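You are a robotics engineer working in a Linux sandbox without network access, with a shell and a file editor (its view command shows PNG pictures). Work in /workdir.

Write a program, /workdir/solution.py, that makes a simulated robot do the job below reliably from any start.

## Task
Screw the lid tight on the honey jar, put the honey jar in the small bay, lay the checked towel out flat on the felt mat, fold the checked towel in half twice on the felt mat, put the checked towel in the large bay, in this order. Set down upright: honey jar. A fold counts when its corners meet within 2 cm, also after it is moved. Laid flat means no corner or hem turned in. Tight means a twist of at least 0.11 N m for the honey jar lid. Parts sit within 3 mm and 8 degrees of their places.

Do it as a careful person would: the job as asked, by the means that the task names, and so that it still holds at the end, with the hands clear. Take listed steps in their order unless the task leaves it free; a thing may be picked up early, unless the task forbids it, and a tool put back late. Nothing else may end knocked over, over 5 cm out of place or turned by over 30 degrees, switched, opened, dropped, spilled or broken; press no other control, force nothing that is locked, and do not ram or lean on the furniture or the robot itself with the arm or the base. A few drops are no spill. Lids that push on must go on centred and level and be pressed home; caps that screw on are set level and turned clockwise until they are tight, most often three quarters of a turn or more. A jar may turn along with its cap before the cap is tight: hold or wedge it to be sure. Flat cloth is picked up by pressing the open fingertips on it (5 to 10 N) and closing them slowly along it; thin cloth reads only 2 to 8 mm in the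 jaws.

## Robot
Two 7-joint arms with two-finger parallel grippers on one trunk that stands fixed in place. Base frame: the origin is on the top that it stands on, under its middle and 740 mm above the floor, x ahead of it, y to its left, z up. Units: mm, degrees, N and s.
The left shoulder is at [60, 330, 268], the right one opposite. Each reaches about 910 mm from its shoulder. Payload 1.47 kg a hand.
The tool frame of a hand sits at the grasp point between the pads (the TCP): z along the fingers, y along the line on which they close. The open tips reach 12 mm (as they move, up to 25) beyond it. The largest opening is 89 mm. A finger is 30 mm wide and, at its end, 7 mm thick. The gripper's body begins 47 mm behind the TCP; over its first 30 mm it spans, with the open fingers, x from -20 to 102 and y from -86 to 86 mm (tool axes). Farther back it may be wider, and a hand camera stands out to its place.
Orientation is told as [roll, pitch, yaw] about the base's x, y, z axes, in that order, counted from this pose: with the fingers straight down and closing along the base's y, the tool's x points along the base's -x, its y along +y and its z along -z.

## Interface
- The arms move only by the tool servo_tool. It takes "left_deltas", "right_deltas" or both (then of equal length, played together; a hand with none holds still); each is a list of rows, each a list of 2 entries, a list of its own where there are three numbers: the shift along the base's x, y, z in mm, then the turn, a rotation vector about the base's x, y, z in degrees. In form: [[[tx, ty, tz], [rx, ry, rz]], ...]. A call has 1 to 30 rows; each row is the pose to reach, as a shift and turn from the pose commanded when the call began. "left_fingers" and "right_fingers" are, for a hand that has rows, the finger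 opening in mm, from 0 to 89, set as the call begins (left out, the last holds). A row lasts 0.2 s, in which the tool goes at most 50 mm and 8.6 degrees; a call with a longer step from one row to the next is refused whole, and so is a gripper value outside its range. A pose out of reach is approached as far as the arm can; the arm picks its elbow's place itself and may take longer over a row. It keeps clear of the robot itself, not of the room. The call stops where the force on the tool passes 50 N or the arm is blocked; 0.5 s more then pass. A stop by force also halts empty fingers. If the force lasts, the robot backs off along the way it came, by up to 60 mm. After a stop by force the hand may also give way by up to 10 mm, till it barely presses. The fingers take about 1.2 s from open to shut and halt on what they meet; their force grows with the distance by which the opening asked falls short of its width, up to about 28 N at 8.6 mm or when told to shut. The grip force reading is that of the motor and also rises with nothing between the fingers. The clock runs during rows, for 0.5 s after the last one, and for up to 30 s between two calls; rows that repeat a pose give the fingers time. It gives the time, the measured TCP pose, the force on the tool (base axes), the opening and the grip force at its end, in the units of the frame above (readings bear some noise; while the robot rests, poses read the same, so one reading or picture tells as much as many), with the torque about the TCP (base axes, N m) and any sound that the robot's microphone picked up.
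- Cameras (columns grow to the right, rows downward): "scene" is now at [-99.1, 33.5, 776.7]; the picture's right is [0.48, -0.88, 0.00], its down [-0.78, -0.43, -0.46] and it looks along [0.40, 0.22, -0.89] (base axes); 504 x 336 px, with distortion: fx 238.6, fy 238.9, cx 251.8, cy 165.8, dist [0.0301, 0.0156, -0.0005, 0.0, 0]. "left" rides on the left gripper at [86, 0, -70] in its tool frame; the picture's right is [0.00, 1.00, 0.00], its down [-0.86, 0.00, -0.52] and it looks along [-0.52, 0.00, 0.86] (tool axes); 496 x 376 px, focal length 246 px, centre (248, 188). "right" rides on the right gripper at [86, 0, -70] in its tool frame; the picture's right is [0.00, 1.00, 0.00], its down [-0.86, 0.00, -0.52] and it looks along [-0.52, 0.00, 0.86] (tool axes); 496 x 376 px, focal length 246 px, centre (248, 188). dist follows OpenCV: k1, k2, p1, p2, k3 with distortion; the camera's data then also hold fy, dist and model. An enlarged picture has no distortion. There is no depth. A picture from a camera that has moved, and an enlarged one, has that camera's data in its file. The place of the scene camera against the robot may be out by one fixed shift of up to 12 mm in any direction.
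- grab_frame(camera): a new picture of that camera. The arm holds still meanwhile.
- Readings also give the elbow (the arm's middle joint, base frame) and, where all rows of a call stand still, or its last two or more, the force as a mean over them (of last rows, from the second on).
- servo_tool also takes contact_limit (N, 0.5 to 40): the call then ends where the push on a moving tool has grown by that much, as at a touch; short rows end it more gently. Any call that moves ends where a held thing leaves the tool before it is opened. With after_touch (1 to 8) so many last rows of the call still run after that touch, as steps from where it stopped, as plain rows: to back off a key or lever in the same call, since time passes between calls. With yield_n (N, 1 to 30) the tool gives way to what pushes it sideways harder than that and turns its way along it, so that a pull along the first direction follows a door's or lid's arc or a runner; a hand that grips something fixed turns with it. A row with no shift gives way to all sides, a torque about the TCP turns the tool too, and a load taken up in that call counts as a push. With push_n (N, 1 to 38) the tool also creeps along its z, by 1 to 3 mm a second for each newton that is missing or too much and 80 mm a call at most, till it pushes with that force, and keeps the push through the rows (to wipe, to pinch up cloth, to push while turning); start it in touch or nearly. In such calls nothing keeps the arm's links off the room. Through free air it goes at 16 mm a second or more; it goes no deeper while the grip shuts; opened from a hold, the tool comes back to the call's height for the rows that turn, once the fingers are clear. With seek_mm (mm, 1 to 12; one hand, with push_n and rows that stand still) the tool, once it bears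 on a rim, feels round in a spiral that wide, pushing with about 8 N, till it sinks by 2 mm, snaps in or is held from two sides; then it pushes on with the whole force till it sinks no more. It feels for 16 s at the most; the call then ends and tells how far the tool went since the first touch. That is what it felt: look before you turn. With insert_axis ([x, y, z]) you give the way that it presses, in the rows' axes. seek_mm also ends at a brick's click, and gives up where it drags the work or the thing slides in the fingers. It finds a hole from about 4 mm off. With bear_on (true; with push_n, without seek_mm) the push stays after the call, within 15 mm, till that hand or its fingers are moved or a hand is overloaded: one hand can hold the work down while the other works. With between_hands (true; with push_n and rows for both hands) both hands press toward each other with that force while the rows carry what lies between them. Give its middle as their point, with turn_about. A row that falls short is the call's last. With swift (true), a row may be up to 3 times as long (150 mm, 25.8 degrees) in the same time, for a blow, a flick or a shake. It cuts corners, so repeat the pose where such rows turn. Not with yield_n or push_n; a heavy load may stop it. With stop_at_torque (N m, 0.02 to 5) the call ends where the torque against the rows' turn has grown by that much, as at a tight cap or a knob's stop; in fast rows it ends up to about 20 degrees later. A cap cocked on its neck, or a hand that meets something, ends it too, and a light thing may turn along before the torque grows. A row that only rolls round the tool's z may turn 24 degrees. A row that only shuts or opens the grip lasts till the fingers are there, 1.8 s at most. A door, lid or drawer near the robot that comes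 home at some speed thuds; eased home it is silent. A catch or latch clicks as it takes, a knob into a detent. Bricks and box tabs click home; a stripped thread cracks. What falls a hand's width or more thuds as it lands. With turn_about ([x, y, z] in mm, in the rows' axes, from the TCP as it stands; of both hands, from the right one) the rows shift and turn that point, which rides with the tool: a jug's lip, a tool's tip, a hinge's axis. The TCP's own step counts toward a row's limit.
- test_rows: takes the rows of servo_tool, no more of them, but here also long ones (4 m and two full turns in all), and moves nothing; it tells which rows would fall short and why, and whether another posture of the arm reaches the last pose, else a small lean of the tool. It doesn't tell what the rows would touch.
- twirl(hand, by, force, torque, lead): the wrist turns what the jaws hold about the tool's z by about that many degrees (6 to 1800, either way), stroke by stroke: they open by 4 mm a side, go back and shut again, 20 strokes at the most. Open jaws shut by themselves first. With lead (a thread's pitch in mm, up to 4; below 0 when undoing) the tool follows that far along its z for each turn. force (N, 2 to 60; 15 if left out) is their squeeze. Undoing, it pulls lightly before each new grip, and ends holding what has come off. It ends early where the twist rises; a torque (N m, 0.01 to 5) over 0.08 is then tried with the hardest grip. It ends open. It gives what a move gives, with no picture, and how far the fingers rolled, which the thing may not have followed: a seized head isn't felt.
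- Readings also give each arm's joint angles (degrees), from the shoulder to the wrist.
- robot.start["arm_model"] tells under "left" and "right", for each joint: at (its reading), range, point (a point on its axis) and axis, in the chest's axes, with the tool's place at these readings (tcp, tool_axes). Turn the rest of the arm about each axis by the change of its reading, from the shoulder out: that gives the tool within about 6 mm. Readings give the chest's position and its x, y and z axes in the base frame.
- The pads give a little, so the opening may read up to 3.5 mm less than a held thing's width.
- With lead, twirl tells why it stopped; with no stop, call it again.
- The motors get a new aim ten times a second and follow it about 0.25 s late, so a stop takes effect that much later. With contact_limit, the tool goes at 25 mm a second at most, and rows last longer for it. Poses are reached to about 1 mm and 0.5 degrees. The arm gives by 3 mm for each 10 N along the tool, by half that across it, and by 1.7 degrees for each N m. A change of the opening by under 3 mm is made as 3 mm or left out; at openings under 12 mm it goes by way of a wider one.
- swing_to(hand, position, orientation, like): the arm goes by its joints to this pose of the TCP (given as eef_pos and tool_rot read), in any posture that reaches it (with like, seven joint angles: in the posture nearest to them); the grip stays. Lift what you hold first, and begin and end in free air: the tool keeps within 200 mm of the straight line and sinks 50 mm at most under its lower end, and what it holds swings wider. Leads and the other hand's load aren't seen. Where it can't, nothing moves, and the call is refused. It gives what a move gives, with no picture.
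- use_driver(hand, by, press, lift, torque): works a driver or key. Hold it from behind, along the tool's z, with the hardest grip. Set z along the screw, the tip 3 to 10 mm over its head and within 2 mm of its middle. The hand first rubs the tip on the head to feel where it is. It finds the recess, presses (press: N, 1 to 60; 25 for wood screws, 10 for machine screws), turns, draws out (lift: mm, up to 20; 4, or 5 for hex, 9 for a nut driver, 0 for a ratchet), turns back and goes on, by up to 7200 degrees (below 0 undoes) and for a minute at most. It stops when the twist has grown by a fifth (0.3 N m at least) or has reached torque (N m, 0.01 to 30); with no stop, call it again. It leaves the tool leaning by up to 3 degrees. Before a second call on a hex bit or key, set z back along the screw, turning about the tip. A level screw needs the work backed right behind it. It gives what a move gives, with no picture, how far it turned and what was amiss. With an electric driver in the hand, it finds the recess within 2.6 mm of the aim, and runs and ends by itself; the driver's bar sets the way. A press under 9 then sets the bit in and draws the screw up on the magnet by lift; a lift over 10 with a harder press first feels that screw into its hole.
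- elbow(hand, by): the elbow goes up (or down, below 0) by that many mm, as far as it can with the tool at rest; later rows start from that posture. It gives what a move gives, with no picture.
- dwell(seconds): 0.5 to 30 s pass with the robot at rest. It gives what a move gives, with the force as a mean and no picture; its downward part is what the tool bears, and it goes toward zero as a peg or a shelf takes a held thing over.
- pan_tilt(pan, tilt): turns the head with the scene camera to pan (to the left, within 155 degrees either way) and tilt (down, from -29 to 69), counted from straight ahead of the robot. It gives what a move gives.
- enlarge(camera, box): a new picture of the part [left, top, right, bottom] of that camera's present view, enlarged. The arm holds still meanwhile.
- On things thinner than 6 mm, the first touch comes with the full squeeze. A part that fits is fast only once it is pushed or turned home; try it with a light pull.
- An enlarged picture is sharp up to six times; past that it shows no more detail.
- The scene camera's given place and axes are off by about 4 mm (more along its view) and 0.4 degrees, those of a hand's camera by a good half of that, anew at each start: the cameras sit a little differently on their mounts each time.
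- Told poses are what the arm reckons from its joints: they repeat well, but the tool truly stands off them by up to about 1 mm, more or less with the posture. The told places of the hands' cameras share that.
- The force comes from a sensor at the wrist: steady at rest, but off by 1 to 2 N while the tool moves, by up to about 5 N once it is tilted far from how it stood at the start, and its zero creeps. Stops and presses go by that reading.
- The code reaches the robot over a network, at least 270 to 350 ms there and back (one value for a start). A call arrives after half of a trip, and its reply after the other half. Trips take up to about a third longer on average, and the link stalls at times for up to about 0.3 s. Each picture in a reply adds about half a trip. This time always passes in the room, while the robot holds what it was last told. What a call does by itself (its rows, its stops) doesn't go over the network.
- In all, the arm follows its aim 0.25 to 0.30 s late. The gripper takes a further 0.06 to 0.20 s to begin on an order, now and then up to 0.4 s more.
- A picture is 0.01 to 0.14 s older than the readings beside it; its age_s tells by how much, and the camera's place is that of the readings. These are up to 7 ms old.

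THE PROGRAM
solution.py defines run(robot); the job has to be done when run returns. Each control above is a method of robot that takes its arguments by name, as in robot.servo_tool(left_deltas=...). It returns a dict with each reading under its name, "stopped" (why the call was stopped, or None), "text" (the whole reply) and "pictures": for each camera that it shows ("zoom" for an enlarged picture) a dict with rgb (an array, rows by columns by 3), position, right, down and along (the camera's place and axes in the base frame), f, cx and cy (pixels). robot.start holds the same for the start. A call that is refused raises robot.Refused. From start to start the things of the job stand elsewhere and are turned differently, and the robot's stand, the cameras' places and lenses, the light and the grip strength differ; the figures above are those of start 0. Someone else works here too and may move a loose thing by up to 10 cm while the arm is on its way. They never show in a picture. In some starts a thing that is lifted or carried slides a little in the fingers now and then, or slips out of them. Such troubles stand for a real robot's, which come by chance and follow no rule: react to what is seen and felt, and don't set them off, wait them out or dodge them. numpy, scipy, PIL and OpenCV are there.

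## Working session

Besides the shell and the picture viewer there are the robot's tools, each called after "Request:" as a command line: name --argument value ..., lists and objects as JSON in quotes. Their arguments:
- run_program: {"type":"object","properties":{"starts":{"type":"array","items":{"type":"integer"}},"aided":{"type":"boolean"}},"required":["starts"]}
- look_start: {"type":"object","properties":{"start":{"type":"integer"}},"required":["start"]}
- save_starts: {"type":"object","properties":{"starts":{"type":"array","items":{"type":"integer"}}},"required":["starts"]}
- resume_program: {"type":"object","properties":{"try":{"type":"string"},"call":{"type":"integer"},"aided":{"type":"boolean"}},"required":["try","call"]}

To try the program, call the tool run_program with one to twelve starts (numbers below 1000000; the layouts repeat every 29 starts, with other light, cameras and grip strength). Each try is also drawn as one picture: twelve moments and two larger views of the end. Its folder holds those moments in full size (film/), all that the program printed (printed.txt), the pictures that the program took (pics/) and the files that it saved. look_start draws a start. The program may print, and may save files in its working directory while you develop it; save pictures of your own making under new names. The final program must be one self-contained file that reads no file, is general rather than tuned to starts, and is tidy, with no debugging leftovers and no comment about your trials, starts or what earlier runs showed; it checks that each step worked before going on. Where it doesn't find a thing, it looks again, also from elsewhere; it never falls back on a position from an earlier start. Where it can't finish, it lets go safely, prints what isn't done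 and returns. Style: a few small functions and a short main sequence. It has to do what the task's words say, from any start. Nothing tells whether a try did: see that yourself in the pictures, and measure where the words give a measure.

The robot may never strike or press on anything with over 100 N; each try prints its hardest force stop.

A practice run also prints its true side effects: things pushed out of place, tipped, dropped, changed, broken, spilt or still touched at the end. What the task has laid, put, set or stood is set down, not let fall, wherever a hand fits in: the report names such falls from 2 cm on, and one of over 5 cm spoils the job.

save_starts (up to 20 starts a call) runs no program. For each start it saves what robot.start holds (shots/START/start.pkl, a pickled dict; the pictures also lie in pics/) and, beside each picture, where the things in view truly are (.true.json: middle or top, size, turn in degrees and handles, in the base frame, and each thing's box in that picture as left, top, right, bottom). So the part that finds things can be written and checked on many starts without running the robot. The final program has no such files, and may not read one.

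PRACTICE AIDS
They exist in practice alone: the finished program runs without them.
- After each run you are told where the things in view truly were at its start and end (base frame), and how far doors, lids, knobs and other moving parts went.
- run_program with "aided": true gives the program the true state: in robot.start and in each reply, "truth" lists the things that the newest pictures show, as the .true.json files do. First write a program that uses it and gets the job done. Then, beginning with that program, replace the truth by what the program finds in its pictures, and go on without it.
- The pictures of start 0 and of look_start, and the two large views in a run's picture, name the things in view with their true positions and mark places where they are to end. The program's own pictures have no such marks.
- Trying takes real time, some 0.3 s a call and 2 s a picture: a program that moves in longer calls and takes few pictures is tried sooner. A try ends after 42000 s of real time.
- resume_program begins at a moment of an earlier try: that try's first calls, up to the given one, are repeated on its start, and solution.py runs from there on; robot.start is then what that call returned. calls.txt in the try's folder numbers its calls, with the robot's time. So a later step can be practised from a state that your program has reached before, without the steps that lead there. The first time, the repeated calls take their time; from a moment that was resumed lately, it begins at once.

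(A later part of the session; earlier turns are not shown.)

```bash
cd /workdir && cat src/b_vision.py
```

```text
# ---------------------------------------------------------------- seeing

def colour_cast(rgb):
    """How much too warm the picture is, judged by its coolest parts: the table and the mat."""
    pixels = cv2.blur(np.float32(rgb), (5, 5))[::3, ::3]
    pixels = pixels[pixels[..., 1] > 60] + 8
    return np.percentile(np.log(pixels[:, 0] / pixels[:, 1]), 10) + 0.22 if len(pixels) else 0.0


class View:
    """A picture redrawn as a map of one level: rows along x, columns along y."""

    def __init__(self, picture, centre, half, z, step=1.0):
        self.step, self.origin = step, np.asarray(centre[:2], float) - half
        self.z, self.camera = z, np.asarray(picture["position"])
        rows, columns = np.mgrid[:int(2 * half / step), :int(2 * half / step)]
        self.xy = self.origin + step * np.stack([rows, columns], -1)
        ray = np.dstack([self.xy, np.full(rows.shape, z)]) - picture["position"]
        depth = np.maximum(ray @ picture["along"], 1)
        u = np.float32(ray @ picture["right"] / depth * picture["f"] + picture["cx"] - 0.5)
        v = np.float32(ray @ picture["down"] / depth * picture["f"] + picture["cy"] - 0.5)
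        clear = np.full(picture["rgb"].shape[:2], 255, np.uint8)
        for finger in picture["fingers"]:
            cv2.fillPoly(clear, [finger], 0)
        self.seen = cv2.remap(clear, u, v, cv2.INTER_LINEAR) == 255
        self.rgb = cv2.remap(np.float32(picture["rgb"]), u, v, cv2.INTER_LINEAR, borderMode=cv2.BORDER_REPLICATE)
        logs = np.log(cv2.GaussianBlur(self.rgb, (0, 0), 1.0 / step) + 8)
        cast = colour_cast(picture["rgb"])
        self.red = logs[..., 0] - logs[..., 1] - cast
        self.blue = logs[..., 2] - logs[..., 1] + 0.6 * cast

    def outline(self, mask):
        """The points round the largest patch of the mask, or None."""
        contours, _ = cv2.findContours(np.uint8(mask), cv2.RETR_EXTERNAL, cv2.CHAIN_APPROX_NONE)
        if not contours:
            return None
        return self.origin + self.step * max(contours, key=cv2.contourArea)[:, 0, ::-1]

    def opened(self, mask, size):
        """The mask without what is narrower than the size."""
        brush = np.ones((round(size / self.step) | 1,) * 2, np.uint8)
        return cv2.morphologyEx(np.uint8(mask), cv2.MORPH_OPEN, brush) > 0

    def within(self, polygon):
        mask = np.zeros(self.seen.shape, np.uint8)
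        cv2.fillConvexPoly(mask, np.int32(np.round((polygon - self.origin) / self.step))[:, ::-1], 1)
        return mask > 0

    def sight(self, height):
        """Where the camera's lines of sight to the map pass that height."""
        return self.xy + (self.camera[:2] - self.xy) * (height - self.z) / (self.camera[2] - self.z)

    def behind(self, columns):
        """What is seen through upright columns, each given by its middle, radius, bottom and top."""
        mask = np.zeros(self.seen.shape, bool)
        for centre, size, bottom, top in columns:
            low, high = self.sight(bottom), self.sight(min(top, self.camera[2] - 1))
            share = ((centre - low) * (high - low)).sum(-1) / np.maximum(((high - low) ** 2).sum(-1), 1e-6)
            mask |= np.linalg.norm(low + np.clip(share, 0, 1)[..., None] * (high - low) - centre, axis=-1) < size
        return mask

    def mean_round(self, layer, size):
        brush = cv2.getStructuringElement(cv2.MORPH_ELLIPSE, (round(size / self.step) | 1,) * 2)
        return cv2.filter2D(np.float32(layer), -1, brush / brush.sum())


class Box:
    """A rectangle on the table, its first axis pointing away from the robot, its second to the left."""

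    def __init__(self, points):
        corners = cv2.boxPoints(cv2.minAreaRect(np.float32(points))).astype(float)
        ahead = max(np.roll(corners, 1, 0) - corners, key=lambda side: unit(side)[0])
        self.axes = np.array([unit(ahead), direction(heading(ahead) + 90)])
        self.centre = corners.mean(0)
        self.size = np.ptp(corners @ self.axes.T, axis=0)

    def at(self, ahead, left):
        return self.centre + np.array([ahead, left]) @ self.axes

    def corners(self):
        return [self.at(*self.size / 2 * [ahead, left]) for ahead in (1, -1) for left in (1, -1)]

    def local(self, points):
        return (np.asarray(points)[..., :2] - self.centre) @ self.axes.T

    def measures(self, size, slack):
        return np.abs(np.sort(self.size) - np.sort(size)).max() < slack


class Table:
    """Where the mat and the tray are, and how far ahead the table ends."""

    def __init__(self, mat, tray):
        self.mat, self.tray = mat, tray
        self.edge = mat.at(MAT_SIZE[0] / 2 + 30, 0)[0]


def lid_match(picture, near, half, z):
    """How well a gold circle of the lid's size shows at this height, and the middle of its top."""
    view = View(picture, near, half + 35, z, 0.5 if half < 150 else 1.0)
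    smooth = cv2.GaussianBlur(view.rgb, (0, 0), 0.6 / view.step)
    dx, dy = np.gradient(smooth, view.step, axis=(0, 1))
    edge = ((dx + 1j * dy) ** 2).sum(-1) / ((dx**2 + dy**2).sum(-1) + 60)
    span = np.arange(-30, 30.1, view.step)
    spoke = span[:, None] + 1j * span
    ring = np.exp(-0.5 * ((np.abs(spoke) - LID_WIDTH / 2) / 0.6) ** 2)
    ring = ring / ring.sum() * np.exp(2j * np.angle(spoke))
    roundness = cv2.filter2D(edge.real, -1, ring.real) + cv2.filter2D(edge.imag, -1, ring.imag)
    roundness *= view.mean_round((view.red > -0.1) & (view.red < 0.3), 40) > 0.75
    best = np.unravel_index(roundness.argmax(), roundness.shape)
    return roundness[best], np.append(view.xy[best], z)


def find_lid(picture, near, half, levels=(LID_HEIGHT, LID_ON_JAR)):
    """The middle of the lid's top, at the level where it shows best, or None."""
    score, top = max((lid_match(picture, near, half, z) for z in levels), key=lambda match: match[0] - match[1][2] / 900)
    return top if score > 0.62 else None


def find_jar(picture, near, half, lid=None):
    """Roughly the middle of the standing jar, open or closed, or None. A lid elsewhere is left out."""
    filled, crowded = [], []
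    for z in (6, 22, 38, 54):
        view = View(picture, near, half + 60, z, 1.0 if half < 150 else 2.0)
        warm = np.clip((view.red + 0.17) / 0.16, 0, 1) * (view.seen & ~view.behind(PEDESTALS + lid_column(lid)))
        filled.append(view.mean_round(warm * table_area(view), 48))
        crowded.append(view.mean_round(np.maximum(warm, ~view.seen), 110))
    score = np.min(filled, 0) * (np.mean(crowded, 0) < 0.55)
    best = np.unravel_index(score.argmax(), score.shape)
    summit = (score > score[best] - 0.08) & (np.linalg.norm(view.xy - view.xy[best], axis=-1) < 25)
    return view.xy[summit].mean(0) if score[best] > 0.6 else None


def find_honey(picture, near, lid):
    """The middle of the honey that shows through the jar's mouth, or None."""
    view = View(picture, near, 50, HONEY_LEVEL, 0.5)
    amber = np.where(view.seen & (view.red > 0.15) & ~view.behind(lid_column(lid)), view.red - view.blue, 0)
    core = view.mean_round(amber, 16)
    close = np.linalg.norm(view.xy - view.xy[np.unravel_index(core.argmax(), core.shape)], axis=-1) < 28
    patch = view.opened(close & (amber > 0.72 * core.max()), 5)
    return view.xy[patch].mean(0) if core.max() > 1.0 and 400 < patch.sum() * view.step**2 < 1700 else None


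def lid_column(top):
    return [] if top is None else [(top[:2], LID_WIDTH / 2 + 7, top[2] - LID_HEIGHT - 4, top[2] + 4)]


def table_area(view, known=()):
    """Where the table and the mat lie, with all that is on them. Points known to be on the table count in."""
    bare = view.opened(view.seen & (view.red < -0.08) & (view.rgb[..., 1] > 50), 12)
    _, labels, stats, _ = cv2.connectedComponentsWithStats(np.uint8(bare))
    wide = bare & (stats[labels, cv2.CC_STAT_AREA] * view.step**2 > 4000)
    points = np.float32(np.vstack([view.xy[wide], *known]))
    return view.within(cv2.convexHull(points)[:, 0]) if len(points) else wide


def find_mat(picture):
    view = View(picture, picture["position"], 750, MAT_TOP, 1.5)
    outline = view.outline(view.opened(view.seen & (view.red < -0.08) & (view.blue < -0.07), 10))
    mat = None if outline is None else Box(outline)
    return mat if mat and mat.measures(MAT_SIZE, 25) else None


def find_tray(picture):
    """The tray's rim, with its first axis pointing to the end that has the small bay."""
    view = View(picture, picture["position"], 500, TRAY_HEIGHT)
    outline = view.outline(view.opened(view.seen & table_area(view) & (view.red > 0) & (view.blue < -0.2), 9))
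    tray = None if outline is None else Box(outline)
    if not tray or not tray.measures(TRAY_SIZE, 14):
        return None
    if tray.size[1] > tray.size[0]:
        tray.axes = np.array([tray.axes[1], -tray.axes[0]])
    along, across = np.moveaxis(tray.local(view.xy), -1, 0)
    ridges = np.abs(np.dstack(np.gradient(cv2.GaussianBlur(view.rgb[..., 1], (0, 0), 2))) @ tray.axes[0])
    ends = [ridges[(np.abs(along - end * TRAY_DIVIDER) < 20) & (np.abs(across) < 80)].mean() for end in (1, -1)]
    tray.axes *= np.sign(ends[0] - ends[1])
    return tray


def find_towel(picture, table, near, half, z=MAT_TOP):
    """The towel's outline on the table, or None."""
    view = View(picture, near, half, z, 1.0 if half < 250 else 1.5)
    cloth = view.seen & table_area(view, table.mat.corners()) & (view.red > -0.06) & ~view.behind(PEDESTALS)
    for height in (0, TRAY_HEIGHT / 2, TRAY_HEIGHT):
        cloth &= (np.abs(table.tray.local(view.sight(height))) > np.array(TRAY_SIZE) / 2 + 10).any(-1)
    _, labels = cv2.connectedComponents(np.uint8(view.opened(cloth, 3)))
    striped = np.bincount(labels[cloth & (view.red > 0.3)], minlength=labels.max() + 1) * view.step**2 > 150
    return view.outline(striped[labels] & (labels > 0))


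def sides_from(outline, toward, start, end):
    """The outline's furthest point that way, and its stretches between these distances from it."""
    ring = np.roll(outline, -np.argmax(outline @ toward), axis=0)
    sides = []
    for way in (ring, ring[::-1]):
        gone = np.maximum.accumulate(np.linalg.norm(way - ring[0], axis=1))
        sides.append(way[(gone >= min(start, gone[-1] / 2)) & (gone <= end)])
    return ring[0], sides


def tip_of(outline, toward):
    """The outline's furthest point that way, and the directions of the two sides that leave it."""
    tip, sides = sides_from(outline, toward, 20, 60)
    return tip, [unit(side[-1] - tip) for side in sides]


def corner_of(outline, toward):
    """Where the two sides at the outline's furthest point that way meet, and how much cloth is missing there."""
    tip, sides = sides_from(outline, toward, 50, 110)
    normals = np.array([across(unit(side[-1] - side[0])) for side in sides])
    if abs(np.linalg.det(normals)) < 0.7:
        return tip, 100.0
    corner = np.linalg.solve(normals, [normal @ side.mean(0) for normal, side in zip(normals, sides)])
    return corner, np.linalg.norm(outline - corner, axis=1).min()


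def upper_flap(picture, outline):
    """Of the two flaps of a towel laid down by its diagonal: the hand on the upper one's side, and its tip."""
    flaps = {hand: tip_of(outline, np.array([1, 0.5 * SIDE[hand]])) for hand in HANDS}
    left, right = flaps["left"][0], flaps["right"][0]
    between = outline[(outline[:, 1] < left[1]) & (outline[:, 1] > right[1]) & (outline[:, 0] > min(left[0], right[0]) - 120)]
    if left[1] - right[1] < 80 or not len(between):
        return ("left" if left[1] + right[1] > 0 else "right"), max(left, right, key=lambda tip: tip[0])
    view = View(picture, between[between[:, 0].argmin()] - [48, 0], 32, MAT_TOP)
    slope = np.dstack(np.gradient(view.red))
    strength = np.linalg.norm(slope, axis=-1) + 1e-9
    # Where the flaps overlap, the stripes run along the hems of the upper one.
    agreement = lambda hand: sum((strength**2 * np.exp(-(slope @ side / strength / 0.2) ** 2)).sum() for side in flaps[hand][1])
    hand = max(HANDS, key=agreement)
    print("flaps", left, right, [round(agreement(h), 1) for h in HANDS])
    return hand, flaps[hand][0]
```

```bash
cd /workdir && cat src/c_moves.py src/d_jar.py
```

```text
# ---------------------------------------------------------------- getting about

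CLEAR_HEIGHT = 140


def withdraw(rig, hand):
    """Draw the hand back along its fingers until it is above the things on the table."""
    pose = rig.pose(hand)
    back = -tool_axes(pose)[:, 2]
    if pose[2] < CLEAR_HEIGHT - 10:
        rig.go(hand, pose + np.append(back * (CLEAR_HEIGHT - pose[2]) / max(back[2], 0.7), [0, 0, 0]))


def travel(rig, hand, pose):
    """Bring the empty hand, wide open, to a pose above the table."""
    withdraw(rig, hand)
    gap = pose - rig.pose(hand)
    if np.linalg.norm(gap[:3]) < 200 and np.linalg.norm(gap[3:]) < 50:
        rig.go(hand, pose, fingers=OPEN)
        return
    rig.swing(hand, pose)
    if rig.width(hand) < OPEN - 2:
        rig.grip([hand], OPEN)


def park(rig, hand):
    point = [340, 580 * SIDE[hand], 250]
    if np.linalg.norm(rig.pose(hand)[:3] - point) > 20:
        travel(rig, hand, reach(hand, point, bearing(hand, point) + 180))


def look(rig, hand, xy, z, yaw=None):
    travel(rig, hand, reach(hand, [*xy[:2], z], bearing(hand, xy) + 180 if yaw is None else yaw))
    return rig.picture(hand)


def search(rig, hand, name, finder, viewpoints):
    """Look from one viewpoint after another until the finder sees the thing."""
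    for x, y, z, yaw in viewpoints:
        found = finder(look(rig, hand, (x, y), z, yaw))
        if found is not None:
            return found
    raise Trouble(f"the {name} was not found")


def lower(rig, hand, pose, force):
    """Go gently to the pose or to the first touch, and tell the height reached."""
    rig.go(hand, pose, contact_limit=force, may_stop=True)
    return rig.pose(hand)[2]


def survey(rig):
    """Find the mat and the tray."""
    park(rig, "right")
    mat = search(rig, "left", "felt mat", find_mat,
                 [(440, 160, 430, 180), (400, 60, 430, 180), (460, 260, 430, 180), (330, 0, 430, 130)])
    return Table(mat, locate_tray(rig, mat.at(10, 425)))


def locate_tray(rig, near):
    shifts = [(120, 0, 400, 180), (160, -60, 430, 180), (60, 60, 400, 230), (100, -150, 430, 150)]
    return search(rig, "left", "tray", find_tray, np.add(shifts, [*near, 0, 0]))
# ---------------------------------------------------------------- the jar

LID_LOOSE, LID_TIGHT = 67.0, 64.0
TWIST_WANTED = 0.15
JAR_VIEWPOINTS = [(420, -230, 330, 190), (400, -360, 330, 150), (330, -80, 330, 220), (430, 0, 330, 180)]


def locate(rig, hand, name, finder, near=None, turn=180):
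    """Find the thing, and hover over it until it is seen right under the hand."""
    for first in range(6):
        if near is None:
            viewpoints = np.roll(JAR_VIEWPOINTS, -(first // 2), axis=0)
            near = search(rig, hand, name, lambda picture: finder(picture, (310, -200), 290), viewpoints)
        seen = finder(look(rig, hand, near, CLEAR_HEIGHT, bearing(hand, near) + turn), near, 110)
        if seen is not None and np.linalg.norm(seen[:2] - near[:2]) < 20:
            return seen
        near = seen
    raise Trouble(f"the {name} was not found from close by")


def lid_on_jar(picture, near, half):
    return find_lid(picture, near, half, [LID_ON_JAR])


def holds_jar(rig, hand):
    return 44 < rig.width(hand) < 56


def check_holds(rig, hand, name):
    if not holds_jar(rig, hand):
        raise Trouble(f"the {name} is not in the {hand} hand")


def grasp(rig, hand, name, xy, top, tips):
    """Take a round thing from above, with the finger ends at the given height."""
    pose = reach(hand, [*xy[:2], tips + FINGER_REACH], rig.pose(hand)[5])
    rig.go(hand, tips_at(pose, xy[:2], top + 12), fingers=72)
    low = tips_at(pose, xy[:2], tips)
    if lower(rig, hand, low, 6) > low[2] + 4:
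        raise Trouble(f"the fingers landed on something at the {name}")
    rig.grip([hand], 0)
    check_holds(rig, hand, name)
    rig.taken[hand] = rig.pose(hand)
    return rig.pose(hand)


def set_down(rig, hand, name, pose):
    """Lower the held thing to about this pose, and let go once it stands."""
    rig.go(hand, placed(pose, z=pose[2] + 18))
    check_holds(rig, hand, name)
    lower(rig, hand, placed(pose, z=pose[2] - 10), 2.5)
    open_up(rig, hand)


def open_up(rig, hand):
    rig.grip([hand], 70)
    rig.taken.pop(hand, None)
    withdraw(rig, hand)


def clear_spots(mat):
    """Places beside the mat that suit both arms, the best first."""
    edge = mat.at(0, -MAT_SIZE[1] / 2)[1]
    return [np.array([x, min(edge - 45, -130) - y]) for y in (0, 70, 140) for x in (350, 385, 315)]


def make_room(rig, table, lid):
    """Find the open jar, and see that the hand can stand upright over it and get at the lid."""
    finder = lambda picture, near, half: find_jar(picture, near, half, lid)
    jar = locate(rig, "right", "jar", finder)
    if radius("right", jar) > 255 and np.linalg.norm(jar - lid[:2]) > 125:
        return jar
    spot = max(clear_spots(table.mat), key=lambda spot: min(np.linalg.norm(spot - lid[:2]), 140))
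    start = grasp(rig, "right", "jar", jar, JAR_HEIGHT, 22)
    end = placed(start, start[:2] + spot - jar)
    rig.go("right", placed(start, z=start[2] + 25), rest=1)
    rig.go("right", placed(end, z=end[2] + 25), step=30)
    set_down(rig, "right", "jar", end)
    return spot


def aim_lid(rig, held, lid, jar):
    """Carry the lid to the jar, and tell where the jar's mouth is."""
    for _ in range(4):
        shift = np.append(jar - lid[:2] - 25 * tool_axes(held)[:2, 0], 130)
        rig.go("right", held + np.append(shift, [0, 0, 0]))
        check_holds(rig, "right", "lid")
        picture, top = rig.picture("right"), lid + shift
        seen = find_jar(picture, jar, 130, top)
        if seen is None:
            break
        if np.linalg.norm(seen - jar) < 20:
            # The jaws centre the lid, so its seeming offset between them is the camera's error.
            sideways, in_hand = tool_axes(held)[:2, 1], find_lid(picture, top, 10, [top[2]])
            error = 0 if in_hand is None else (in_hand[:2] - rig.pose("right")[:2]) @ sideways
            mouth = find_honey(picture, seen, top)
            return (seen if mouth is None else mouth) - error * sideways
        jar = seen
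    raise Trouble("the jar was not where it had been")


def seat_lid(rig, seat):
    """Lower the lid on the neck and feel for the place where it sinks; tell whether it did."""
    rig.go("right", placed(seat, z=seat[2] + 18))
    if lower(rig, "right", placed(seat, z=seat[2] - 3), 2.5) > seat[2] + 2:
        rig.grip(["right"], 0, rows=3, push_n=6, seek_mm=7, insert_axis=[0, 0, -1])
    check_holds(rig, "right", "lid")
    return abs(rig.pose("right")[2] - seat[2] + 3) < 6


def put_lid_on(rig, table):
    """Lay the lid on the jar, unless it is there already, and tell where the jar stands."""
    lid = locate(rig, "right", "lid", find_lid)
    if lid[2] == LID_ON_JAR:
        return lid[:2]
    jar = make_room(rig, table, lid)
    lid = locate(rig, "right", "lid", lambda *view: find_lid(*view, [LID_HEIGHT]), lid)
    held = grasp(rig, "right", "lid", lid, LID_HEIGHT, 1.5)
    rig.go("right", placed(held, held[:2] + 30 * direction(bearing("right", held)), held[2] + 100))
    for _ in range(3):
        jar = aim_lid(rig, held, lid, jar)
        if seat_lid(rig, placed(held, held[:2] + jar - lid[:2], held[2] + LID_LOOSE - LID_HEIGHT)):
            open_up(rig, "right")
            return jar
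        withdraw(rig, "right")
    raise Trouble("the lid did not sink on the neck")


def run_lid_down(rig, jar):
    """Turn the lid down its thread and lift the jar by it."""
    lid = locate(rig, "right", "lid on the jar", lid_on_jar, jar, turn=335)
    empty = rig.read("right", "force")[2]
    grasp(rig, "right", "lid", lid, LID_LOOSE, LID_LOOSE - LID_HEIGHT + 1)
    rig.grip(["right"], 0, rows=2, push_n=4)
    for _ in range(2):
        rig.call("servo_tool", right_deltas=[[[0, 0, 0], [0, 0, -14 * row]] for row in range(1, 11)], push_n=4)
    standing = rig.taken["right"] = rig.pose("right") * [1, 1, 1, 0, 0, 1]
    rig.go("right", placed(standing, z=standing[2] + 10), rest=3)
    if empty - rig.read("right", "force")[2] < 1.1:
        raise Trouble("the lid did not take the thread")
    return standing


def twist(rig):
    rig.grip(["right"], 0, rows=4)
    return rig.read("right", "ft_torque")[2]


def turn_lid_tight(rig):
    """Turn the lid of the jar that the left hand holds until the wrist feels enough twist."""
    check_holds(rig, "left", "jar")
    slack = twist(rig)
    for _ in range(24):
        if rig.read("right", "joint angles")[6] > 152:
            rig.grip(["right"], 66)
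            rig.go("right", rig.pose("right") + [0, 0, 0, 0, 0, 80])
            rig.grip(["right"], 0)
        rig.call("servo_tool", right_deltas=[[[0, 0, -0.03 * row], [0, 0, -3 * row]] for row in range(1, 7)],
                 stop_at_torque=0.13)
        if abs(twist(rig) - slack) > TWIST_WANTED:
            return
    raise Trouble("the lid did not get tight")


def close_jar(rig, table):
    """Screw the lid on with the right hand while the left holds the jar, and tell where it stands."""
    park(rig, "left")
    standing = run_lid_down(rig, put_lid_on(rig, table))
    spot = clear_spots(table.mat)[0]
    rig.go("right", placed(standing, z=105), placed(standing, spot, 105), placed(standing, spot, 205), step=30)
    check_holds(rig, "right", "jar")
    side = np.array([*spot, 150, -89.8, 0, 270])
    beside = placed(side, spot + [0, 120], 210)
    rig.swing("left", beside, like=[35, 10, 0, 145, 115, 79, 23])
    side[5] = beside[5] = yaw_along([0, 1], rig.pose("left")[5])
    try:
        rig.go("left", placed(side, spot + [0, 60]), side, fingers=80)
        rig.grip(["left"], 0)
        turn_lid_tight(rig)
    finally:
        rig.grip(["left"], 80)
        rig.go("left", placed(side, spot + [0, 60]), beside)
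    set_down(rig, "right", "jar", placed(rig.pose("right") * [1, 1, 1, 0, 0, 1], z=standing[2]))
    return spot


def stow_jar(rig, table, jar):
    """Stand the closed jar in the small bay."""
    park(rig, "right")
    tray = table.tray = locate_tray(rig, table.tray.centre)
    bay = tray.at(SMALL_BAY, 0)
    lid = locate(rig, "left", "jar", lid_on_jar, jar)
    start = grasp(rig, "left", "jar", lid, LID_TIGHT, 24)
    end = np.array([*bay, start[2] + TRAY_FLOOR, *start[3:5], yaw_along(tray.axes[0], 180)])
    height = start[2] + 95
    rig.go("left", placed(start, z=height), rest=1)
    rig.go("left", placed(end, [400, (lid[1] + bay[1]) / 2], height), placed(end, z=height), step=35, rest=1)
    rig.go("left", placed(end, z=end[2] + TRAY_HEIGHT + 5))
    if lower(rig, "left", placed(end, z=end[2] + 18), 3) > end[2] + 22:
        raise Trouble("the jar met something above the bay")
    set_down(rig, "left", "jar", end)
    if find_lid(look(rig, "left", bay, CLEAR_HEIGHT + 20, end[5]), bay, 20, [LID_TIGHT + TRAY_FLOOR]) is None:
        raise Trouble("the jar is not seen standing in the small bay")
```

```bash
cd /workdir && cat src/e_cloth.py src/f_towel.py
```

```text
# ---------------------------------------------------------------- handling cloth

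PINCH_OPENING, PINCH_FORCE, PAD_INSET = 44, 7, 12
TIP_MIDDLE = np.array([0, 0, FINGER_REACH])
LANE = 320
VARIANT = {}


def see_towel(rig, table):
    """The outline of the whole towel, seen from high above the mat."""
    park(rig, "right")
    shifts = [(140, -40, 410, 180), (150, -200, 430, 170), (60, 60, 410, 200)]
    finder = lambda picture: find_towel(picture, table, table.mat.at(0, -100), 550)
    return search(rig, "left", "towel", finder, np.add(shifts, [*table.mat.centre, 0, 0]))


def see_tip(rig, hand, table, near, toward):
    """Hover by the towel's furthest point that way until it is seen close to the hand; give the outline there."""
    for _ in range(5):
        spot = near + direction(bearing(hand, near)) * max(30, 290 - radius(hand, near))
        spot = np.maximum(spot * [1, SIDE[hand]], [230, -220]) * [1, SIDE[hand]]
        outline = find_towel(look(rig, hand, spot, 220), table, near, 190)
        tip = near - 110 * unit(toward) if outline is None else tip_of(outline, toward)[0]
        if np.linalg.norm(tip - near) < 75:
            return outline
        near = tip
    raise Trouble("no corner of the towel was found")


def holding(hand, point, yaw, pinched=None, axis=None):
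    """A pose with the finger ends at the point, turned to the yaw as far as the wrist allows."""
    yaw = np.clip(yaw, bearing(hand, point) + 15, bearing(hand, point) + 345)
    return tips_at(reach(hand, np.add(point, [0, 0, FINGER_REACH]), yaw, axis), point[:2], point[2], pinched)


def pinching(hand, xy, closing, about=None):
    """The pose in which both finger ends lie on cloth at this place and close that way."""
    yaw = yaw_along(across(closing), bearing(hand, xy) + 180 if about is None else about)
    return holding(hand, [*xy, MAT_TOP + LAYER], yaw, axis=closing)


def tips(rig, hand):
    pose = rig.pose(hand)
    return pose[:3] + tip_offset(pose, rig.pinched[hand])


def between_tips(rig):
    return (tips(rig, "left") + tips(rig, "right")) / 2


def span_of(rig):
    return np.linalg.norm(tips(rig, "left") - tips(rig, "right"))


def press(rig, hand, low, opening, force):
    """Come down from above with this opening and bear on the cloth."""
    if np.linalg.norm(low[:2] - rig.pose(hand)[:2]) > 200:
        travel(rig, hand, placed(low, z=CLEAR_HEIGHT))
    rig.go(hand, placed(low, z=low[2] + 75), fingers=opening)
    rig.go(hand, low, step=30)
    rig.grip([hand], opening, rows=3, push_n=force)


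def rise(rig, hands, by):
    """Raise the hands, also past the stop that comes when cloth slides out of them."""
    goals = {hand: [rig.pose(hand) + [0, 0, by, 0, 0, 0]] for hand in hands}
    if rig.move(goals, step=25, may_stop=True):
        rig.move(goals, step=25, may_stop=True)


def nip(rig, hand):
    """Close the fingers along the cloth that they bear on; tell whether it then hangs on."""
    rig.grip([hand], 0, rows=2, push_n=PINCH_FORCE)
    rise(rig, [hand], 14)
    rig.pinched[hand] = touching_point(rig.pose(hand))
    if rig.width(hand) < 1.3:
        release(rig, [hand])
    return hand in rig.pinched


def pinch(rig, hand, low, opening=PINCH_OPENING):
    press(rig, hand, low, opening, PINCH_FORCE)
    return nip(rig, hand)


def release(rig, hands, opening=PINCH_OPENING):
    rig.grip(hands, opening, rows=3)
    rise(rig, hands, 45)
    for hand in hands:
        rig.pinched.pop(hand, None)


def slip_off(rig, hands):
    """Open a little and draw the fingers back along themselves, so that the cloth stays as it lies."""
    rig.grip(hands, 22, rows=3)
    goals = {hand: [rig.pose(hand) - [*(75 * tool_axes(rig.pose(hand))[:, 2]), 0, 0, 0]] for hand in hands}
    if rig.move(goals, step=20, may_stop=True):
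        rig.move(goals, step=20, may_stop=True)
    for hand in hands:
        del rig.pinched[hand]


def pinch_tip(rig, hand, table, near, toward, ridge):
    """Take hold of the towel's furthest point that way.

    The fingers close along one of its sides, since cloth that is pushed on the bias
    shears instead of buckling; a narrow tip is taken across.
    """
    for attempt in range(4):
        near, sides = tip_of(see_tip(rig, hand, table, near, toward), toward)
        opening = PINCH_OPENING + 6 * attempt
        closing, other = sorted(sides, key=lambda side: abs(side @ ridge))
        spot = near + closing * (opening / 2 + 9) + across(closing) * np.sign(across(closing) @ other) * PAD_INSET
        if closing @ other > 0.55 and attempt % 2 == 0:
            closing, spot = across(unit(closing + other)), near + 30 * unit(closing + other)
        if pinch(rig, hand, pinching(hand, spot, closing), opening):
            return
    raise Trouble("the towel's corner could not be pinched")


def check_pinches(rig):
    for hand in rig.pinched:
        if rig.width(hand) < 0.7:
            raise Trouble(f"the towel slipped from the {hand} hand")


def carry(rig, ways, turn=0, **options):
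    """Take the finger ends of each hand through its points, turning the hands meanwhile."""
    poses = {}
    for hand, points in ways.items():
        corners = np.array([tips(rig, hand), *points], float)
        shares = np.linspace(0, 1, 3 * len(points) + 1)[1:]
        path = np.stack([np.interp(shares, np.linspace(0, 1, len(corners)), column) for column in corners.T], -1)
        yaw = rig.pose(hand)[5]
        poses[hand] = [holding(hand, point, yaw + turn * share, rig.pinched[hand]) for point, share in zip(path, shares)]
    rig.move(poses, **options)
    check_pinches(rig)


def carry_edge(rig, middles, span, **options):
    """Carry the cloth with the hands side by side, the point between them passing through the middles."""
    turn = 90 - heading(tips(rig, "left") - tips(rig, "right"))
    ways = {hand: [np.add(middle, [0, SIDE[hand] * span / 2, 0]) for middle in middles] for hand in HANDS}
    carry(rig, ways, turn, **options)


def shift_pair(rig, middles, turn=0, **options):
    """Move both hands as one, the point between their finger ends passing through the middles."""
    shares = np.linspace(0, turn, len(middles) + 1)[1:]
    rig.move({hand: [swivel(rig.pose(hand), between_tips(rig), middle, [0, 0, share]) for middle, share in zip(middles, shares)]
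              for hand in HANDS}, **options)
    check_pinches(rig)


def hang_between(rig, middle, most):
    """Lift the cloth with both hands and draw them apart until it is taut; tell how far apart they got."""
    carry_edge(rig, [middle], min(span_of(rig), most) - 12)
    more = np.array([0, (most - span_of(rig)) / 2, 0, 0, 0, 0])
    rig.move({hand: [rig.pose(hand) + SIDE[hand] * more] for hand in HANDS}, contact_limit=2.5, may_stop=True)
    check_pinches(rig)
    print("span", span_of(rig))
    return span_of(rig)


def drop_end(rig, hand):
    carry(rig, {hand: [[*tips(rig, hand)[:2], 25]]})
    release(rig, [hand])
# ---------------------------------------------------------------- spreading the towel

DIAGONAL_SPAN, LONG_EDGE_SPAN = 455, 350


def towel_place(table):
    """The middle of the flat towel's near edge: far out and to the right, clear of the left arm's foot."""
    ahead, left = table.mat.at(MAT_SIZE[0] / 2 - TOWEL_SIZE[0] - 10, (TOWEL_SIZE[1] - MAT_SIZE[1]) / 2 + 10)
    return np.array([max(ahead, 108), left])


def take_heap(rig, table):
    """Pinch the towel where it juts out most, and tell with which hand."""
    outline = see_towel(rig, table)
    middle = outline.mean(0)
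    hand = "left" if middle[1] > -60 else "right"
    park(rig, OTHER[hand])
    handy = np.array([radius(hand, point) > 250 and point[0] < table.edge - 15 for point in outline])
    point = outline[np.argmax(np.linalg.norm(outline - middle, axis=1) * handy)]
    pinch_tip(rig, hand, table, point, unit(point - middle), across(direction(bearing(hand, point))))
    return hand


def take_tail(rig, hand, table):
    """Let the towel hang from one hand, draw it out along the table, and pinch its tail with the other."""
    side, top = SIDE[hand], np.array([LANE, -150 * SIDE[hand], 560])
    turn = bearing(hand, top) + 180 + 45 * side - rig.pose(hand)[5]
    carry(rig, {hand: [[LANE, tips(rig, hand)[1] * 0.5, 330], top]}, turn, rest=4)
    carry(rig, {hand: [[LANE, 230 * side, 270], [LANE, 490 * side, 150]]})
    pinch_tip(rig, OTHER[hand], table, np.array([LANE, 70.0 * side]), -side * LEFTWARD, LEFTWARD)


def hold_diagonal(rig, table):
    """End with two opposite corners in the hands: the tail of a freely hanging cloth is a corner."""
    hand = take_heap(rig, table)
    for _ in range(6):
        take_tail(rig, hand, table)
        if span_of(rig) > 330 and hang_between(rig, [LANE + 40, 0, 320], DIAGONAL_SPAN + 15) > DIAGONAL_SPAN:
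            return
        if tips(rig, OTHER[hand])[2] < 100:
            carry_edge(rig, [[LANE + 40, 0, 320]], span_of(rig) - 12)
        release(rig, [hand])
        park(rig, hand)
        hand = OTHER[hand]
    raise Trouble("the towel did not come untangled")


def hold_long_edge(rig, table):
    """Lay the towel down by its diagonal, so that both other corners show, and swap to the upper one."""
    span, line = span_of(rig), table.edge - 250
    carry_edge(rig, [[line + 300, 0, 320], [line + 300, 0, 130]], span)
    carry_edge(rig, [[line + 60, 0, 70], [line - 20, 0, 40]], span, step=30)
    picture = rig.overview()
    outline = find_towel(picture, table, (line + 150, 0), 180)
    if outline is None:
        raise Trouble("the towel's flaps were not seen")
    hand, tip = upper_flap(picture, outline)
    drop_end(rig, hand)
    pinch_tip(rig, hand, table, tip, np.array([1, 0.4 * SIDE[hand]]), unit(tip - tips(rig, OTHER[hand])[:2]))


def lay_outward(rig, table):
    """Draw the towel, held by a long edge, out over the table until that edge hangs over the far side."""
    y = towel_place(table)[1]
    span = hang_between(rig, [LANE, y, 310], TOWEL_SIZE[1] - 10) - 4
    if span < LONG_EDGE_SPAN:
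        raise Trouble("the hands do not hold a long edge")
    carry_edge(rig, [[215, y, 300]], span, rest=2)
    carry_edge(rig, [[345, y, 180], [table.edge + 45, y, 40]], span, step=30)
    outline = find_towel(rig.overview(), table, (table.edge - 150, y), 200)
    trails = [table.edge - np.min(outline[np.abs(outline[:, 1] - y - aside) < 10, 0], initial=table.edge)
              for aside in (-110, 0, 110)] if outline is not None else [0]
    print("trails", trails)
    if np.mean(trails) < 190:
        raise Trouble("too little of the towel lies on the table to let it go")
    release(rig, HANDS)


def see_near_corners(rig, table, ahead):
    """The corners of the towel's near edge, or None unless that edge lies out flat."""
    corners, missing = {}, []
    for hand in HANDS:
        near, toward = [ahead, towel_place(table)[1] + SIDE[hand] * TOWEL_SIZE[1] / 2], SIDE[hand] * LEFTWARD - AHEAD
        corners[hand], gap = corner_of(see_tip(rig, hand, table, np.array(near), toward), toward)
        missing.append(gap)
    print("near", corners, missing)
    return corners, max(missing) < 8 and abs(np.linalg.norm(corners["left"] - corners["right"]) - TOWEL_SIZE[1] - 8) < 17


def draw_in(rig, table, corners):
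    """Press on the near corners and slide the towel in over the table's edge, which combs out the far ones."""
    ways = {}
    for hand in HANDS:
        goal = towel_place(table) + SIDE[hand] * (TOWEL_SIZE[1] / 2 + 3) * LEFTWARD
        spot = goal + [24, -SIDE[hand] * 36]
        while radius(hand, spot) < 125:
            spot[1] -= SIDE[hand] * 5
        ways[hand] = [pinching(hand, spot, LEFTWARD)]
        press(rig, hand, ways[hand][0] + [*(corners[hand] - goal), 0, 0, 0, 0], 30, 6)
        ways[hand][0][2] = rig.pose(hand)[2]
    rig.move(ways, step=12, push_n=7)
    rise(rig, HANDS, 45)


def flat_corners(outline):
    """The towel's corners by (far or near, left or right), and whether it lies flat."""
    found = {key: corner_of(outline, np.array(key)) for key in ((1, 1), (1, -1), (-1, -1), (-1, 1))}
    corners, missing = (np.array(column) for column in zip(*found.values()))
    sides = np.linalg.norm(corners - np.roll(corners, 1, 0), axis=1) - np.tile(TOWEL_SIZE, 2)
    share = cv2.contourArea(np.float32(outline)) / np.prod(TOWEL_SIZE)
    print("flat", round(share, 3), sides, missing)
    return dict(zip(found, corners)), share > 1 and missing.max() < 10 and -9 < sides.min() and sides.max() < 28


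def spread(rig, table):
    """Lay the towel out flat on the mat, and tell where its corners are."""
    hold_diagonal(rig, table)
    hold_long_edge(rig, table)
    for _ in range(4):
        lay_outward(rig, table)
        edge, smooth = see_near_corners(rig, table, table.edge - 215)
        ahead = -1
        if smooth:
            draw_in(rig, table, edge)
            corners, flat = flat_corners(see_towel(rig, table))
            if flat:
                return corners
            edge, ahead = {hand: corners[1, SIDE[hand]] for hand in HANDS}, 1
        for hand in HANDS:
            pinch_tip(rig, hand, table, edge[hand], np.array([0.6 * ahead, SIDE[hand]]), LEFTWARD)
    raise Trouble("the towel does not lie flat")
```

```bash
cd /workdir && cat src/g_fold.py src/h_main.py; cat tmp/batch.py dev.py
```

```text
# ---------------------------------------------------------------- folding and stowing the towel

STRIP_SIZE, PACKET_SIZE = (TOWEL_SIZE[0] / 2, TOWEL_SIZE[1]), (TOWEL_SIZE[0] / 2, TOWEL_SIZE[1] / 2)
CLAMP_OPENING, CLAMP_ASIDE = 70, 15


def see_side(rig, hand, table, near, outward, height, yaw, level=MAT_TOP):
    """The middle of the towel's side that faces outward, the way it truly faces, and the outline."""
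    outline = find_towel(look(rig, hand, near, height, yaw), table, near, 1.3 * height + 40, level)
    if outline is None:
        raise Trouble("the towel was not where it had been")
    ends = [corner_of(outline, 0.6 * outward + way * across(outward))[0] for way in (1, -1)]
    middle, outward = sum(ends) / 2, across(unit(ends[1] - ends[0]))
    close = outline[(np.abs((outline - middle) @ across(outward)) < 25) & ((outline - middle) @ outward > -45)]
    if not len(close):
        raise Trouble("the towel's side is not straight")
    print("side", ends)
    return middle + outward * np.median((close - middle) @ outward), outward, outline


def check_size(rig, table, size, name):
    outline = see_towel(rig, table)
    box = Box(outline)
    print(name, box.centre, box.size, cv2.contourArea(np.float32(outline)) / box.size.prod())
    if not box.measures(np.add(size, 11), 15):
        raise Trouble(f"the {name} fold is not even")
    return box


def fold_lengthwise(rig, table, corners):
    """Lift the towel by the middles of its short sides, so that the halves hang together, and lay it down again."""
    for hand in HANDS:
        middle, yaw = (corners[1, SIDE[hand]] + corners[-1, SIDE[hand]]) / 2, 180 + 90 * SIDE[hand]
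        middle, outward, _ = see_side(rig, hand, table, middle, SIDE[hand] * LEFTWARD, 160, yaw)
        if not pinch(rig, hand, pinching(hand, middle - PAD_INSET * outward, across(outward), yaw)):
            raise Trouble("the towel's side could not be pinched")
    x, y, _ = between_tips(rig)
    span = hang_between(rig, [x, y, 180], span_of(rig) + 8) - 3
    carry_edge(rig, [[table.edge + 45, y, 180], [table.edge + 45, y, 50]], span)
    carry_edge(rig, [[table.edge - 130, y, 30], [table.edge - 200, y, MAT_TOP + 5]], span, step=25)
    release(rig, HANDS, 30)
    return check_size(rig, table, STRIP_SIZE, "first")


def pinch_hems(rig, hem, outward):
    """Pinch both layers at the strip's open side, and tell whether the lower one came along.

    A pinch takes only what it touches. So the near corners of the fingers draw the upper
    hem back, and the hand then rocks onto their far corners, which land on the lower hem.
    """
    yaw = 180 + heading(outward)
    press(rig, "left", leaning(hem - 13 * outward, -outward, 7, yaw, MAT_TOP + 2 * LAYER), PINCH_OPENING, 4)
    rig.go("left", rig.pose("left") - [*(VARIANT.get("drag", 20) * outward), 0, 0, 0, 0], step=6, push_n=4)
    rig.go("left", leaning(hem - VARIANT.get("far", 3) * outward, outward, 18, yaw), turn=6, rest=2, push_n=PINCH_FORCE)
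    rig.picture("left")
    if not nip(rig, "left"):
        return False
    rise(rig, ["left"], 36)
    picture = rig.picture("left")
    rise(rig, ["left"], -36)
    shade = View(picture, hem - 22 * outward, 7, MAT_TOP).rgb[..., 0].mean() / np.percentile(picture["rgb"][..., 0], 90)
    print("beneath", shade, rig.width("left"))
    if shade > 0.38:
        release(rig, ["left"])
    return "left" in rig.pinched


def hold_middle(rig, table, strip):
    """Take the strip by its middle: the hems in the left hand, the crease in the right."""
    for _ in range(2):
        hem, outward, outline = see_side(rig, "left", table, strip.at(strip.size[0] / 2 - 20, 0), AHEAD, 230, 180, 5)
        if pinch_hems(rig, hem, outward):
            break
    else:
        raise Trouble("the strip's hems could not be pinched")
    depth = ((hem - outline[np.abs((outline - hem) @ across(outward)) < 25]) @ outward).max()
    low = leaning(hem - (depth - 9) * outward, -outward, 17, 360 + heading(outward))
    travel(rig, "right", low + [-60, -120, 120, 0, 0, 0])
    rig.go("right", low + [-25, 0, 75, 0, 0, 0], fingers=PINCH_OPENING)
    if not pinch(rig, "right", low):
        raise Trouble("the strip's crease could not be pinched")


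def fold_across(rig, table, strip):
    """Lift the strip by its middle and lay it down doubled, with the new crease to the left."""
    hold_middle(rig, table, strip)
    x, y, _ = between_tips(rig)
    shift_pair(rig, [[x, y, 80]], step=30)
    apart = unit(tips(rig, "right") - tips(rig, "left"))
    rig.go("right", rig.pose("right") + [*(20 * apart), 0, 0, 0], contact_limit=1.5, may_stop=True)
    shift_pair(rig, [[x, y, 250]], step=30)
    x, end = table.edge - 160, max(200, table.mat.centre[1] - 45)
    shift_pair(rig, [[x, end - 280, 240]], -heading(-apart), rest=3)
    rig.picture("left")
    shift_pair(rig, [[x, end - 150, 140], [x, end - 45, 45]], step=25)
    slant = {"left": VARIANT.get("slant", 45), "right": 15}
    rig.move({hand: [swivel(rig.pose(hand), tips(rig, hand), [tips(rig, hand)[0], end, 20], [-slant[hand], 0, 0])]
              for hand in HANDS}, step=12, turn=6)
    slip_off(rig, HANDS)
    rig.go("right", rig.pose("right") + [-30, -150, 50, 0, 0, 0])
    return check_size(rig, table, PACKET_SIZE, "second")


def scooping(xy, outward, z):
    """The slanted pose, open toward the cloth, in which the lower finger ends at this place and height."""
    pose = np.array([0, 0, 0, *(52 * across(outward)), 90 + heading(outward)])
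    axes = tool_axes(pose)
    finger = [0, np.sign(axes[:2, 1] @ outward) * (CLAMP_OPENING / 2 + 7), FINGER_REACH - 7]
    return pose + np.append([*xy, z] - axes @ finger, [0, 0, 0])


def pinch_crease_end(rig, corner, outward):
    """Pinch the packet's corner where all its layers join."""
    inward = across(outward) * -1
    for opening in VARIANT.get("openings", (32, 44, 56)):
        low = leaning(corner + 9 * inward - (opening / 2 - 8) * outward, -inward, 22, 360 + heading(inward))
        travel(rig, "right", low + [-60, -120, 120, 0, 0, 0])
        rig.go("right", low + [-25, 0, 75, 0, 0, 0], fingers=opening)
        if pinch(rig, "right", low, opening):
            return
    raise Trouble("the folded towel's corner could not be pinched")


def clamp_packet(rig, table, packet):
    """Take all four layers flat between the left pads, while the right hand raises the crease by one end."""
    crease, outward, outline = see_side(rig, "left", table, packet.at(0, packet.size[1] / 2 - 20), LEFTWARD, 170, 180, 9)
    spot = crease - CLAMP_ASIDE * across(outward)
    rig.go("left", scooping(spot + 70 * outward, outward, 90), fingers=CLAMP_OPENING)
    pinch_crease_end(rig, corner_of(outline, 0.6 * outward + across(outward))[0], outward)
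    pinched = rig.pose("right")
    rig.go("right", pinched + [*(-10 * outward), 46, 0, 0, 0], step=20)
    check_pinches(rig)
    rig.go("left", scooping(spot + 30 * outward, outward, MAT_TOP + 10))
    rig.picture("left")
    rig.go("left", *(scooping(spot - inset * outward, outward, MAT_TOP + 3) for inset in (-15, VARIANT.get("depth", 32))), step=12)
    rig.go("right", placed(pinched, z=pinched[2] + 5), step=15)
    slip_off(rig, ["right"])
    rig.go("right", rig.pose("right") + [-30, -150, 50, 0, 0, 0])
    park(rig, "right")
    rig.grip(["left"], 0)
    rig.picture("left")
    rig.pinched["left"] = TIP_MIDDLE
    print("clamp", rig.width("left"))
    start = tips(rig, "left")[:2]
    carry(rig, {"left": [[*(start - inset * outward), z] for inset, z in ((10, 90), (60, 190), (80, 290))]}, step=30)


def lay_in_bay(rig, tray):
    """Lay the hanging towel in the large bay, drawing it over the near wall, which keeps its layers together."""
    wall, turn = -TRAY_SIZE[0] / 2, VARIANT.get("turn", 90)
    path = [[*tray.at(wall + ahead, CLAMP_ASIDE * turn / 90), z]
            for ahead, z in ((-30, 275), (-30, 220), (10, 208), (70, 168), (190, 70), (250, 20))]
    yaw = 180 + turn + heading(tray.axes[0])
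    rig.swing("left", holding("left", path[0], yaw, TIP_MIDDLE))
    rig.call("dwell", seconds=1.5)
    rig.picture("left")
    rig.go("left", *(holding("left", point, yaw, TIP_MIDDLE) for point in path[1:]), step=20)
    check_pinches(rig)
    rig.picture("left")
    slip_off(rig, ["left"])
    look(rig, "left", tray.at(LARGE_BAY + 80, 0), 240, 180)
    print("laid")
# ---------------------------------------------------------------- the job

def let_go(rig):
    """Put down whatever the hands hold, and raise them."""
    for hand in list(rig.taken):
        if holds_jar(rig, hand):
            withdraw(rig, hand)
            start, here = rig.taken[hand], rig.pose(hand)
            rig.go(hand, placed(here, z=165), placed(start, [400, (here[1] + start[1]) / 2], 165), placed(start, z=165))
            set_down(rig, hand, "jar", start)
    rig.taken.clear()
    for hand in [hand for hand in rig.pinched if rig.width(hand) < 0.7]:
        release(rig, [hand])
        park(rig, hand)
    if len(rig.pinched) == 2:
        carry_edge(rig, [[LANE, 60, 300], [LANE, 60, 60]], max(span_of(rig) - 40, 130))
    for hand in rig.pinched if len(rig.pinched) == 1 else []:
        park(rig, OTHER[hand])
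        carry(rig, {hand: [[*tips(rig, hand)[:2], 330], [LANE, 60, 450], [LANE, 60, 60]]})
    if rig.pinched:
        release(rig, list(rig.pinched))
    for hand in HANDS:
        open_up(rig, hand)


def keep_trying(rig, tries, step, *args):
    """Do a step; after trouble let go and begin it anew."""
    for left in reversed(range(tries)):
        try:
            return step(rig, *args)
        except Trouble as trouble:
            print(f"{step.__name__}: {trouble}")
            let_go(rig)
            if not left:
                raise


def fold_and_stow(rig, table):
    strip = fold_lengthwise(rig, table, spread(rig, table))
    clamp_packet(rig, table, fold_across(rig, table, strip))
    lay_in_bay(rig, table.tray)
import sys,os,traceback,time;sys.path.insert(0,'/workdir');sys.path.insert(0,'/workdir/tmp')
import dev, numpy as np, json
def run(robot):
    cfg=json.load(open('/workdir/tmp/batch.json'))
    M=dev.load();spy=dev.Spy(robot,limit=cfg['minutes']*60);rig=M.Rig(spy)
    M.print=lambda *a:(print(*a) if str(a[0]).startswith(('TROUBLE','DONE')) else None,spy.log('>>>',*a))
    M.VARIANT.update(cfg['variants'].get(os.getcwd().split('start')[-1],{}));M.print('VARIANT',M.VARIANT)
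    def attempt(n,step,*a):
        try:return M.keep_trying(rig,n,step,*a)
        except M.Trouble as t:M.print('TROUBLE',t,[f.name for f in traceback.extract_tb(t.__traceback__)][2:])
    try:
        table=M.survey(rig)
        jar=attempt(3,M.close_jar,table)
        if jar is not None:attempt(2,M.stow_jar,table,jar)
        attempt(3,M.fold_and_stow,table)
        M.print('DONE')
    except dev.Late:M.print('TROUBLE late')
"""development harness: builds the program from src/ and logs every call"""
import sys, glob, time, json, numpy as np, cv2, os
np.set_printoptions(precision=1,suppress=True,linewidth=200)
def build(files=None):
    files=files or sorted(glob.glob('/workdir/src/*.py'))
    return '\n\n'.join(open(f).read().strip('\n')+'\n' for f in files)
def load():
    import types
    src=build();open('built.py','w').write(src)
    m=types.ModuleType('built');exec(compile(src,os.path.abspath('built.py'),'exec'),m.__dict__);return m
class Late(Exception):pass
class Spy:
    def __init__(s,robot,limit=1e9):
        s.limit=limit
        s.r=robot;s.start=robot.start;s.Refused=robot.Refused;s.f=open('log.txt','w');s.n=0;s.t0=time.time();s.truth={};s.last={}
        s.note(robot.start);s.s=dict(robot.start)
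    def note(s,o):
        for t in o.get('truth',[]): s.truth[t['name']]=t
    def log(s,*a): print(*a,file=s.f,flush=True)
    def __getattr__(s,name):
        def f(**k):
            s.n+=1
            if time.time()-s.t0>s.limit:raise Late()
            fr=sys._getframe(1);who=[]
            while fr and len(who)<2:
                if fr.f_code.co_name not in('call','move','go','grip','swing','picture','f','<lambda>'):who.append(fr.f_code.co_name)
                fr=fr.f_back
            try:o=getattr(s.r,name)(**k)
            except s.Refused as e:
                s.log(s.n,name,who,'REFUSED',e,{a:b for a,b in k.items() if 'deltas' not in a});raise
            s.note(o);s.s.update(o)
            hs=[h for h in('left','right') if h+'_deltas' in k or k.get('hand')==h]
            opt=' '.join(f'{a}={b}' for a,b in k.items() if a not in('left_deltas','right_deltas','position','orientation','like','hand'))
            s.log(f"#{s.n} t={s.s.get('time',0):.1f} r={time.time()-s.t0:.0f} {name} {'<'.join(who)} {opt}")
            if name!='test_rows':
              for h in hs:
                g=lambda n:np.array(o[h+'_'+n])
                s.log(f"      {h[0]} {g('eef_pos')} {g('tool_rot').round().astype(int)} F{g('force')} T{o[h+'_ft_torque']} w={o[h+'_gripper_width']}/{o[h+'_grasp_force']} el{g('elbow').round().astype(int)} j7={int(g('joint angles')[6])}")
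            for l in o['text'].split('\n'):
                if not l.startswith(('time','left_','right_','chest','head pan','taken','left joints','right joints','stops so')) and 'f, cx' not in l and 'changed by as much' not in l: s.log('      !',l)
            for n,t in s.truth.items():
                if n=='checked towel': d=f"{np.array(t['own_corners']).astype(int).tolist()} open={t['lies_open']} top={t['top_z']:.0f}"
                else: d=f"{np.array(t.get('centre',t.get('top'))).astype(int).tolist()} yaw={t['yaw']:.0f} tilt={t.get('tilt')}"
                if s.last.get(n)!=d and n!='candle': s.log('      *',n,d)
                s.last[n]=d
            for c,p in o.get('pictures',{}).items():
                os.makedirs('my',exist_ok=True)
                cv2.imwrite(f'my/{s.n:03d}_{c}.png',p['rgb'][...,::-1])
                json.dump({**{a:(b.tolist() if hasattr(b,'tolist') else b) for a,b in p.items() if a!='rgb'},'truth':s.truth,'who':who,'state':{a:b for a,b in s.s.items() if a.startswith(('left_','right_'))}},open(f'my/{s.n:03d}_{c}.json','w'))
            return o
        return f
```

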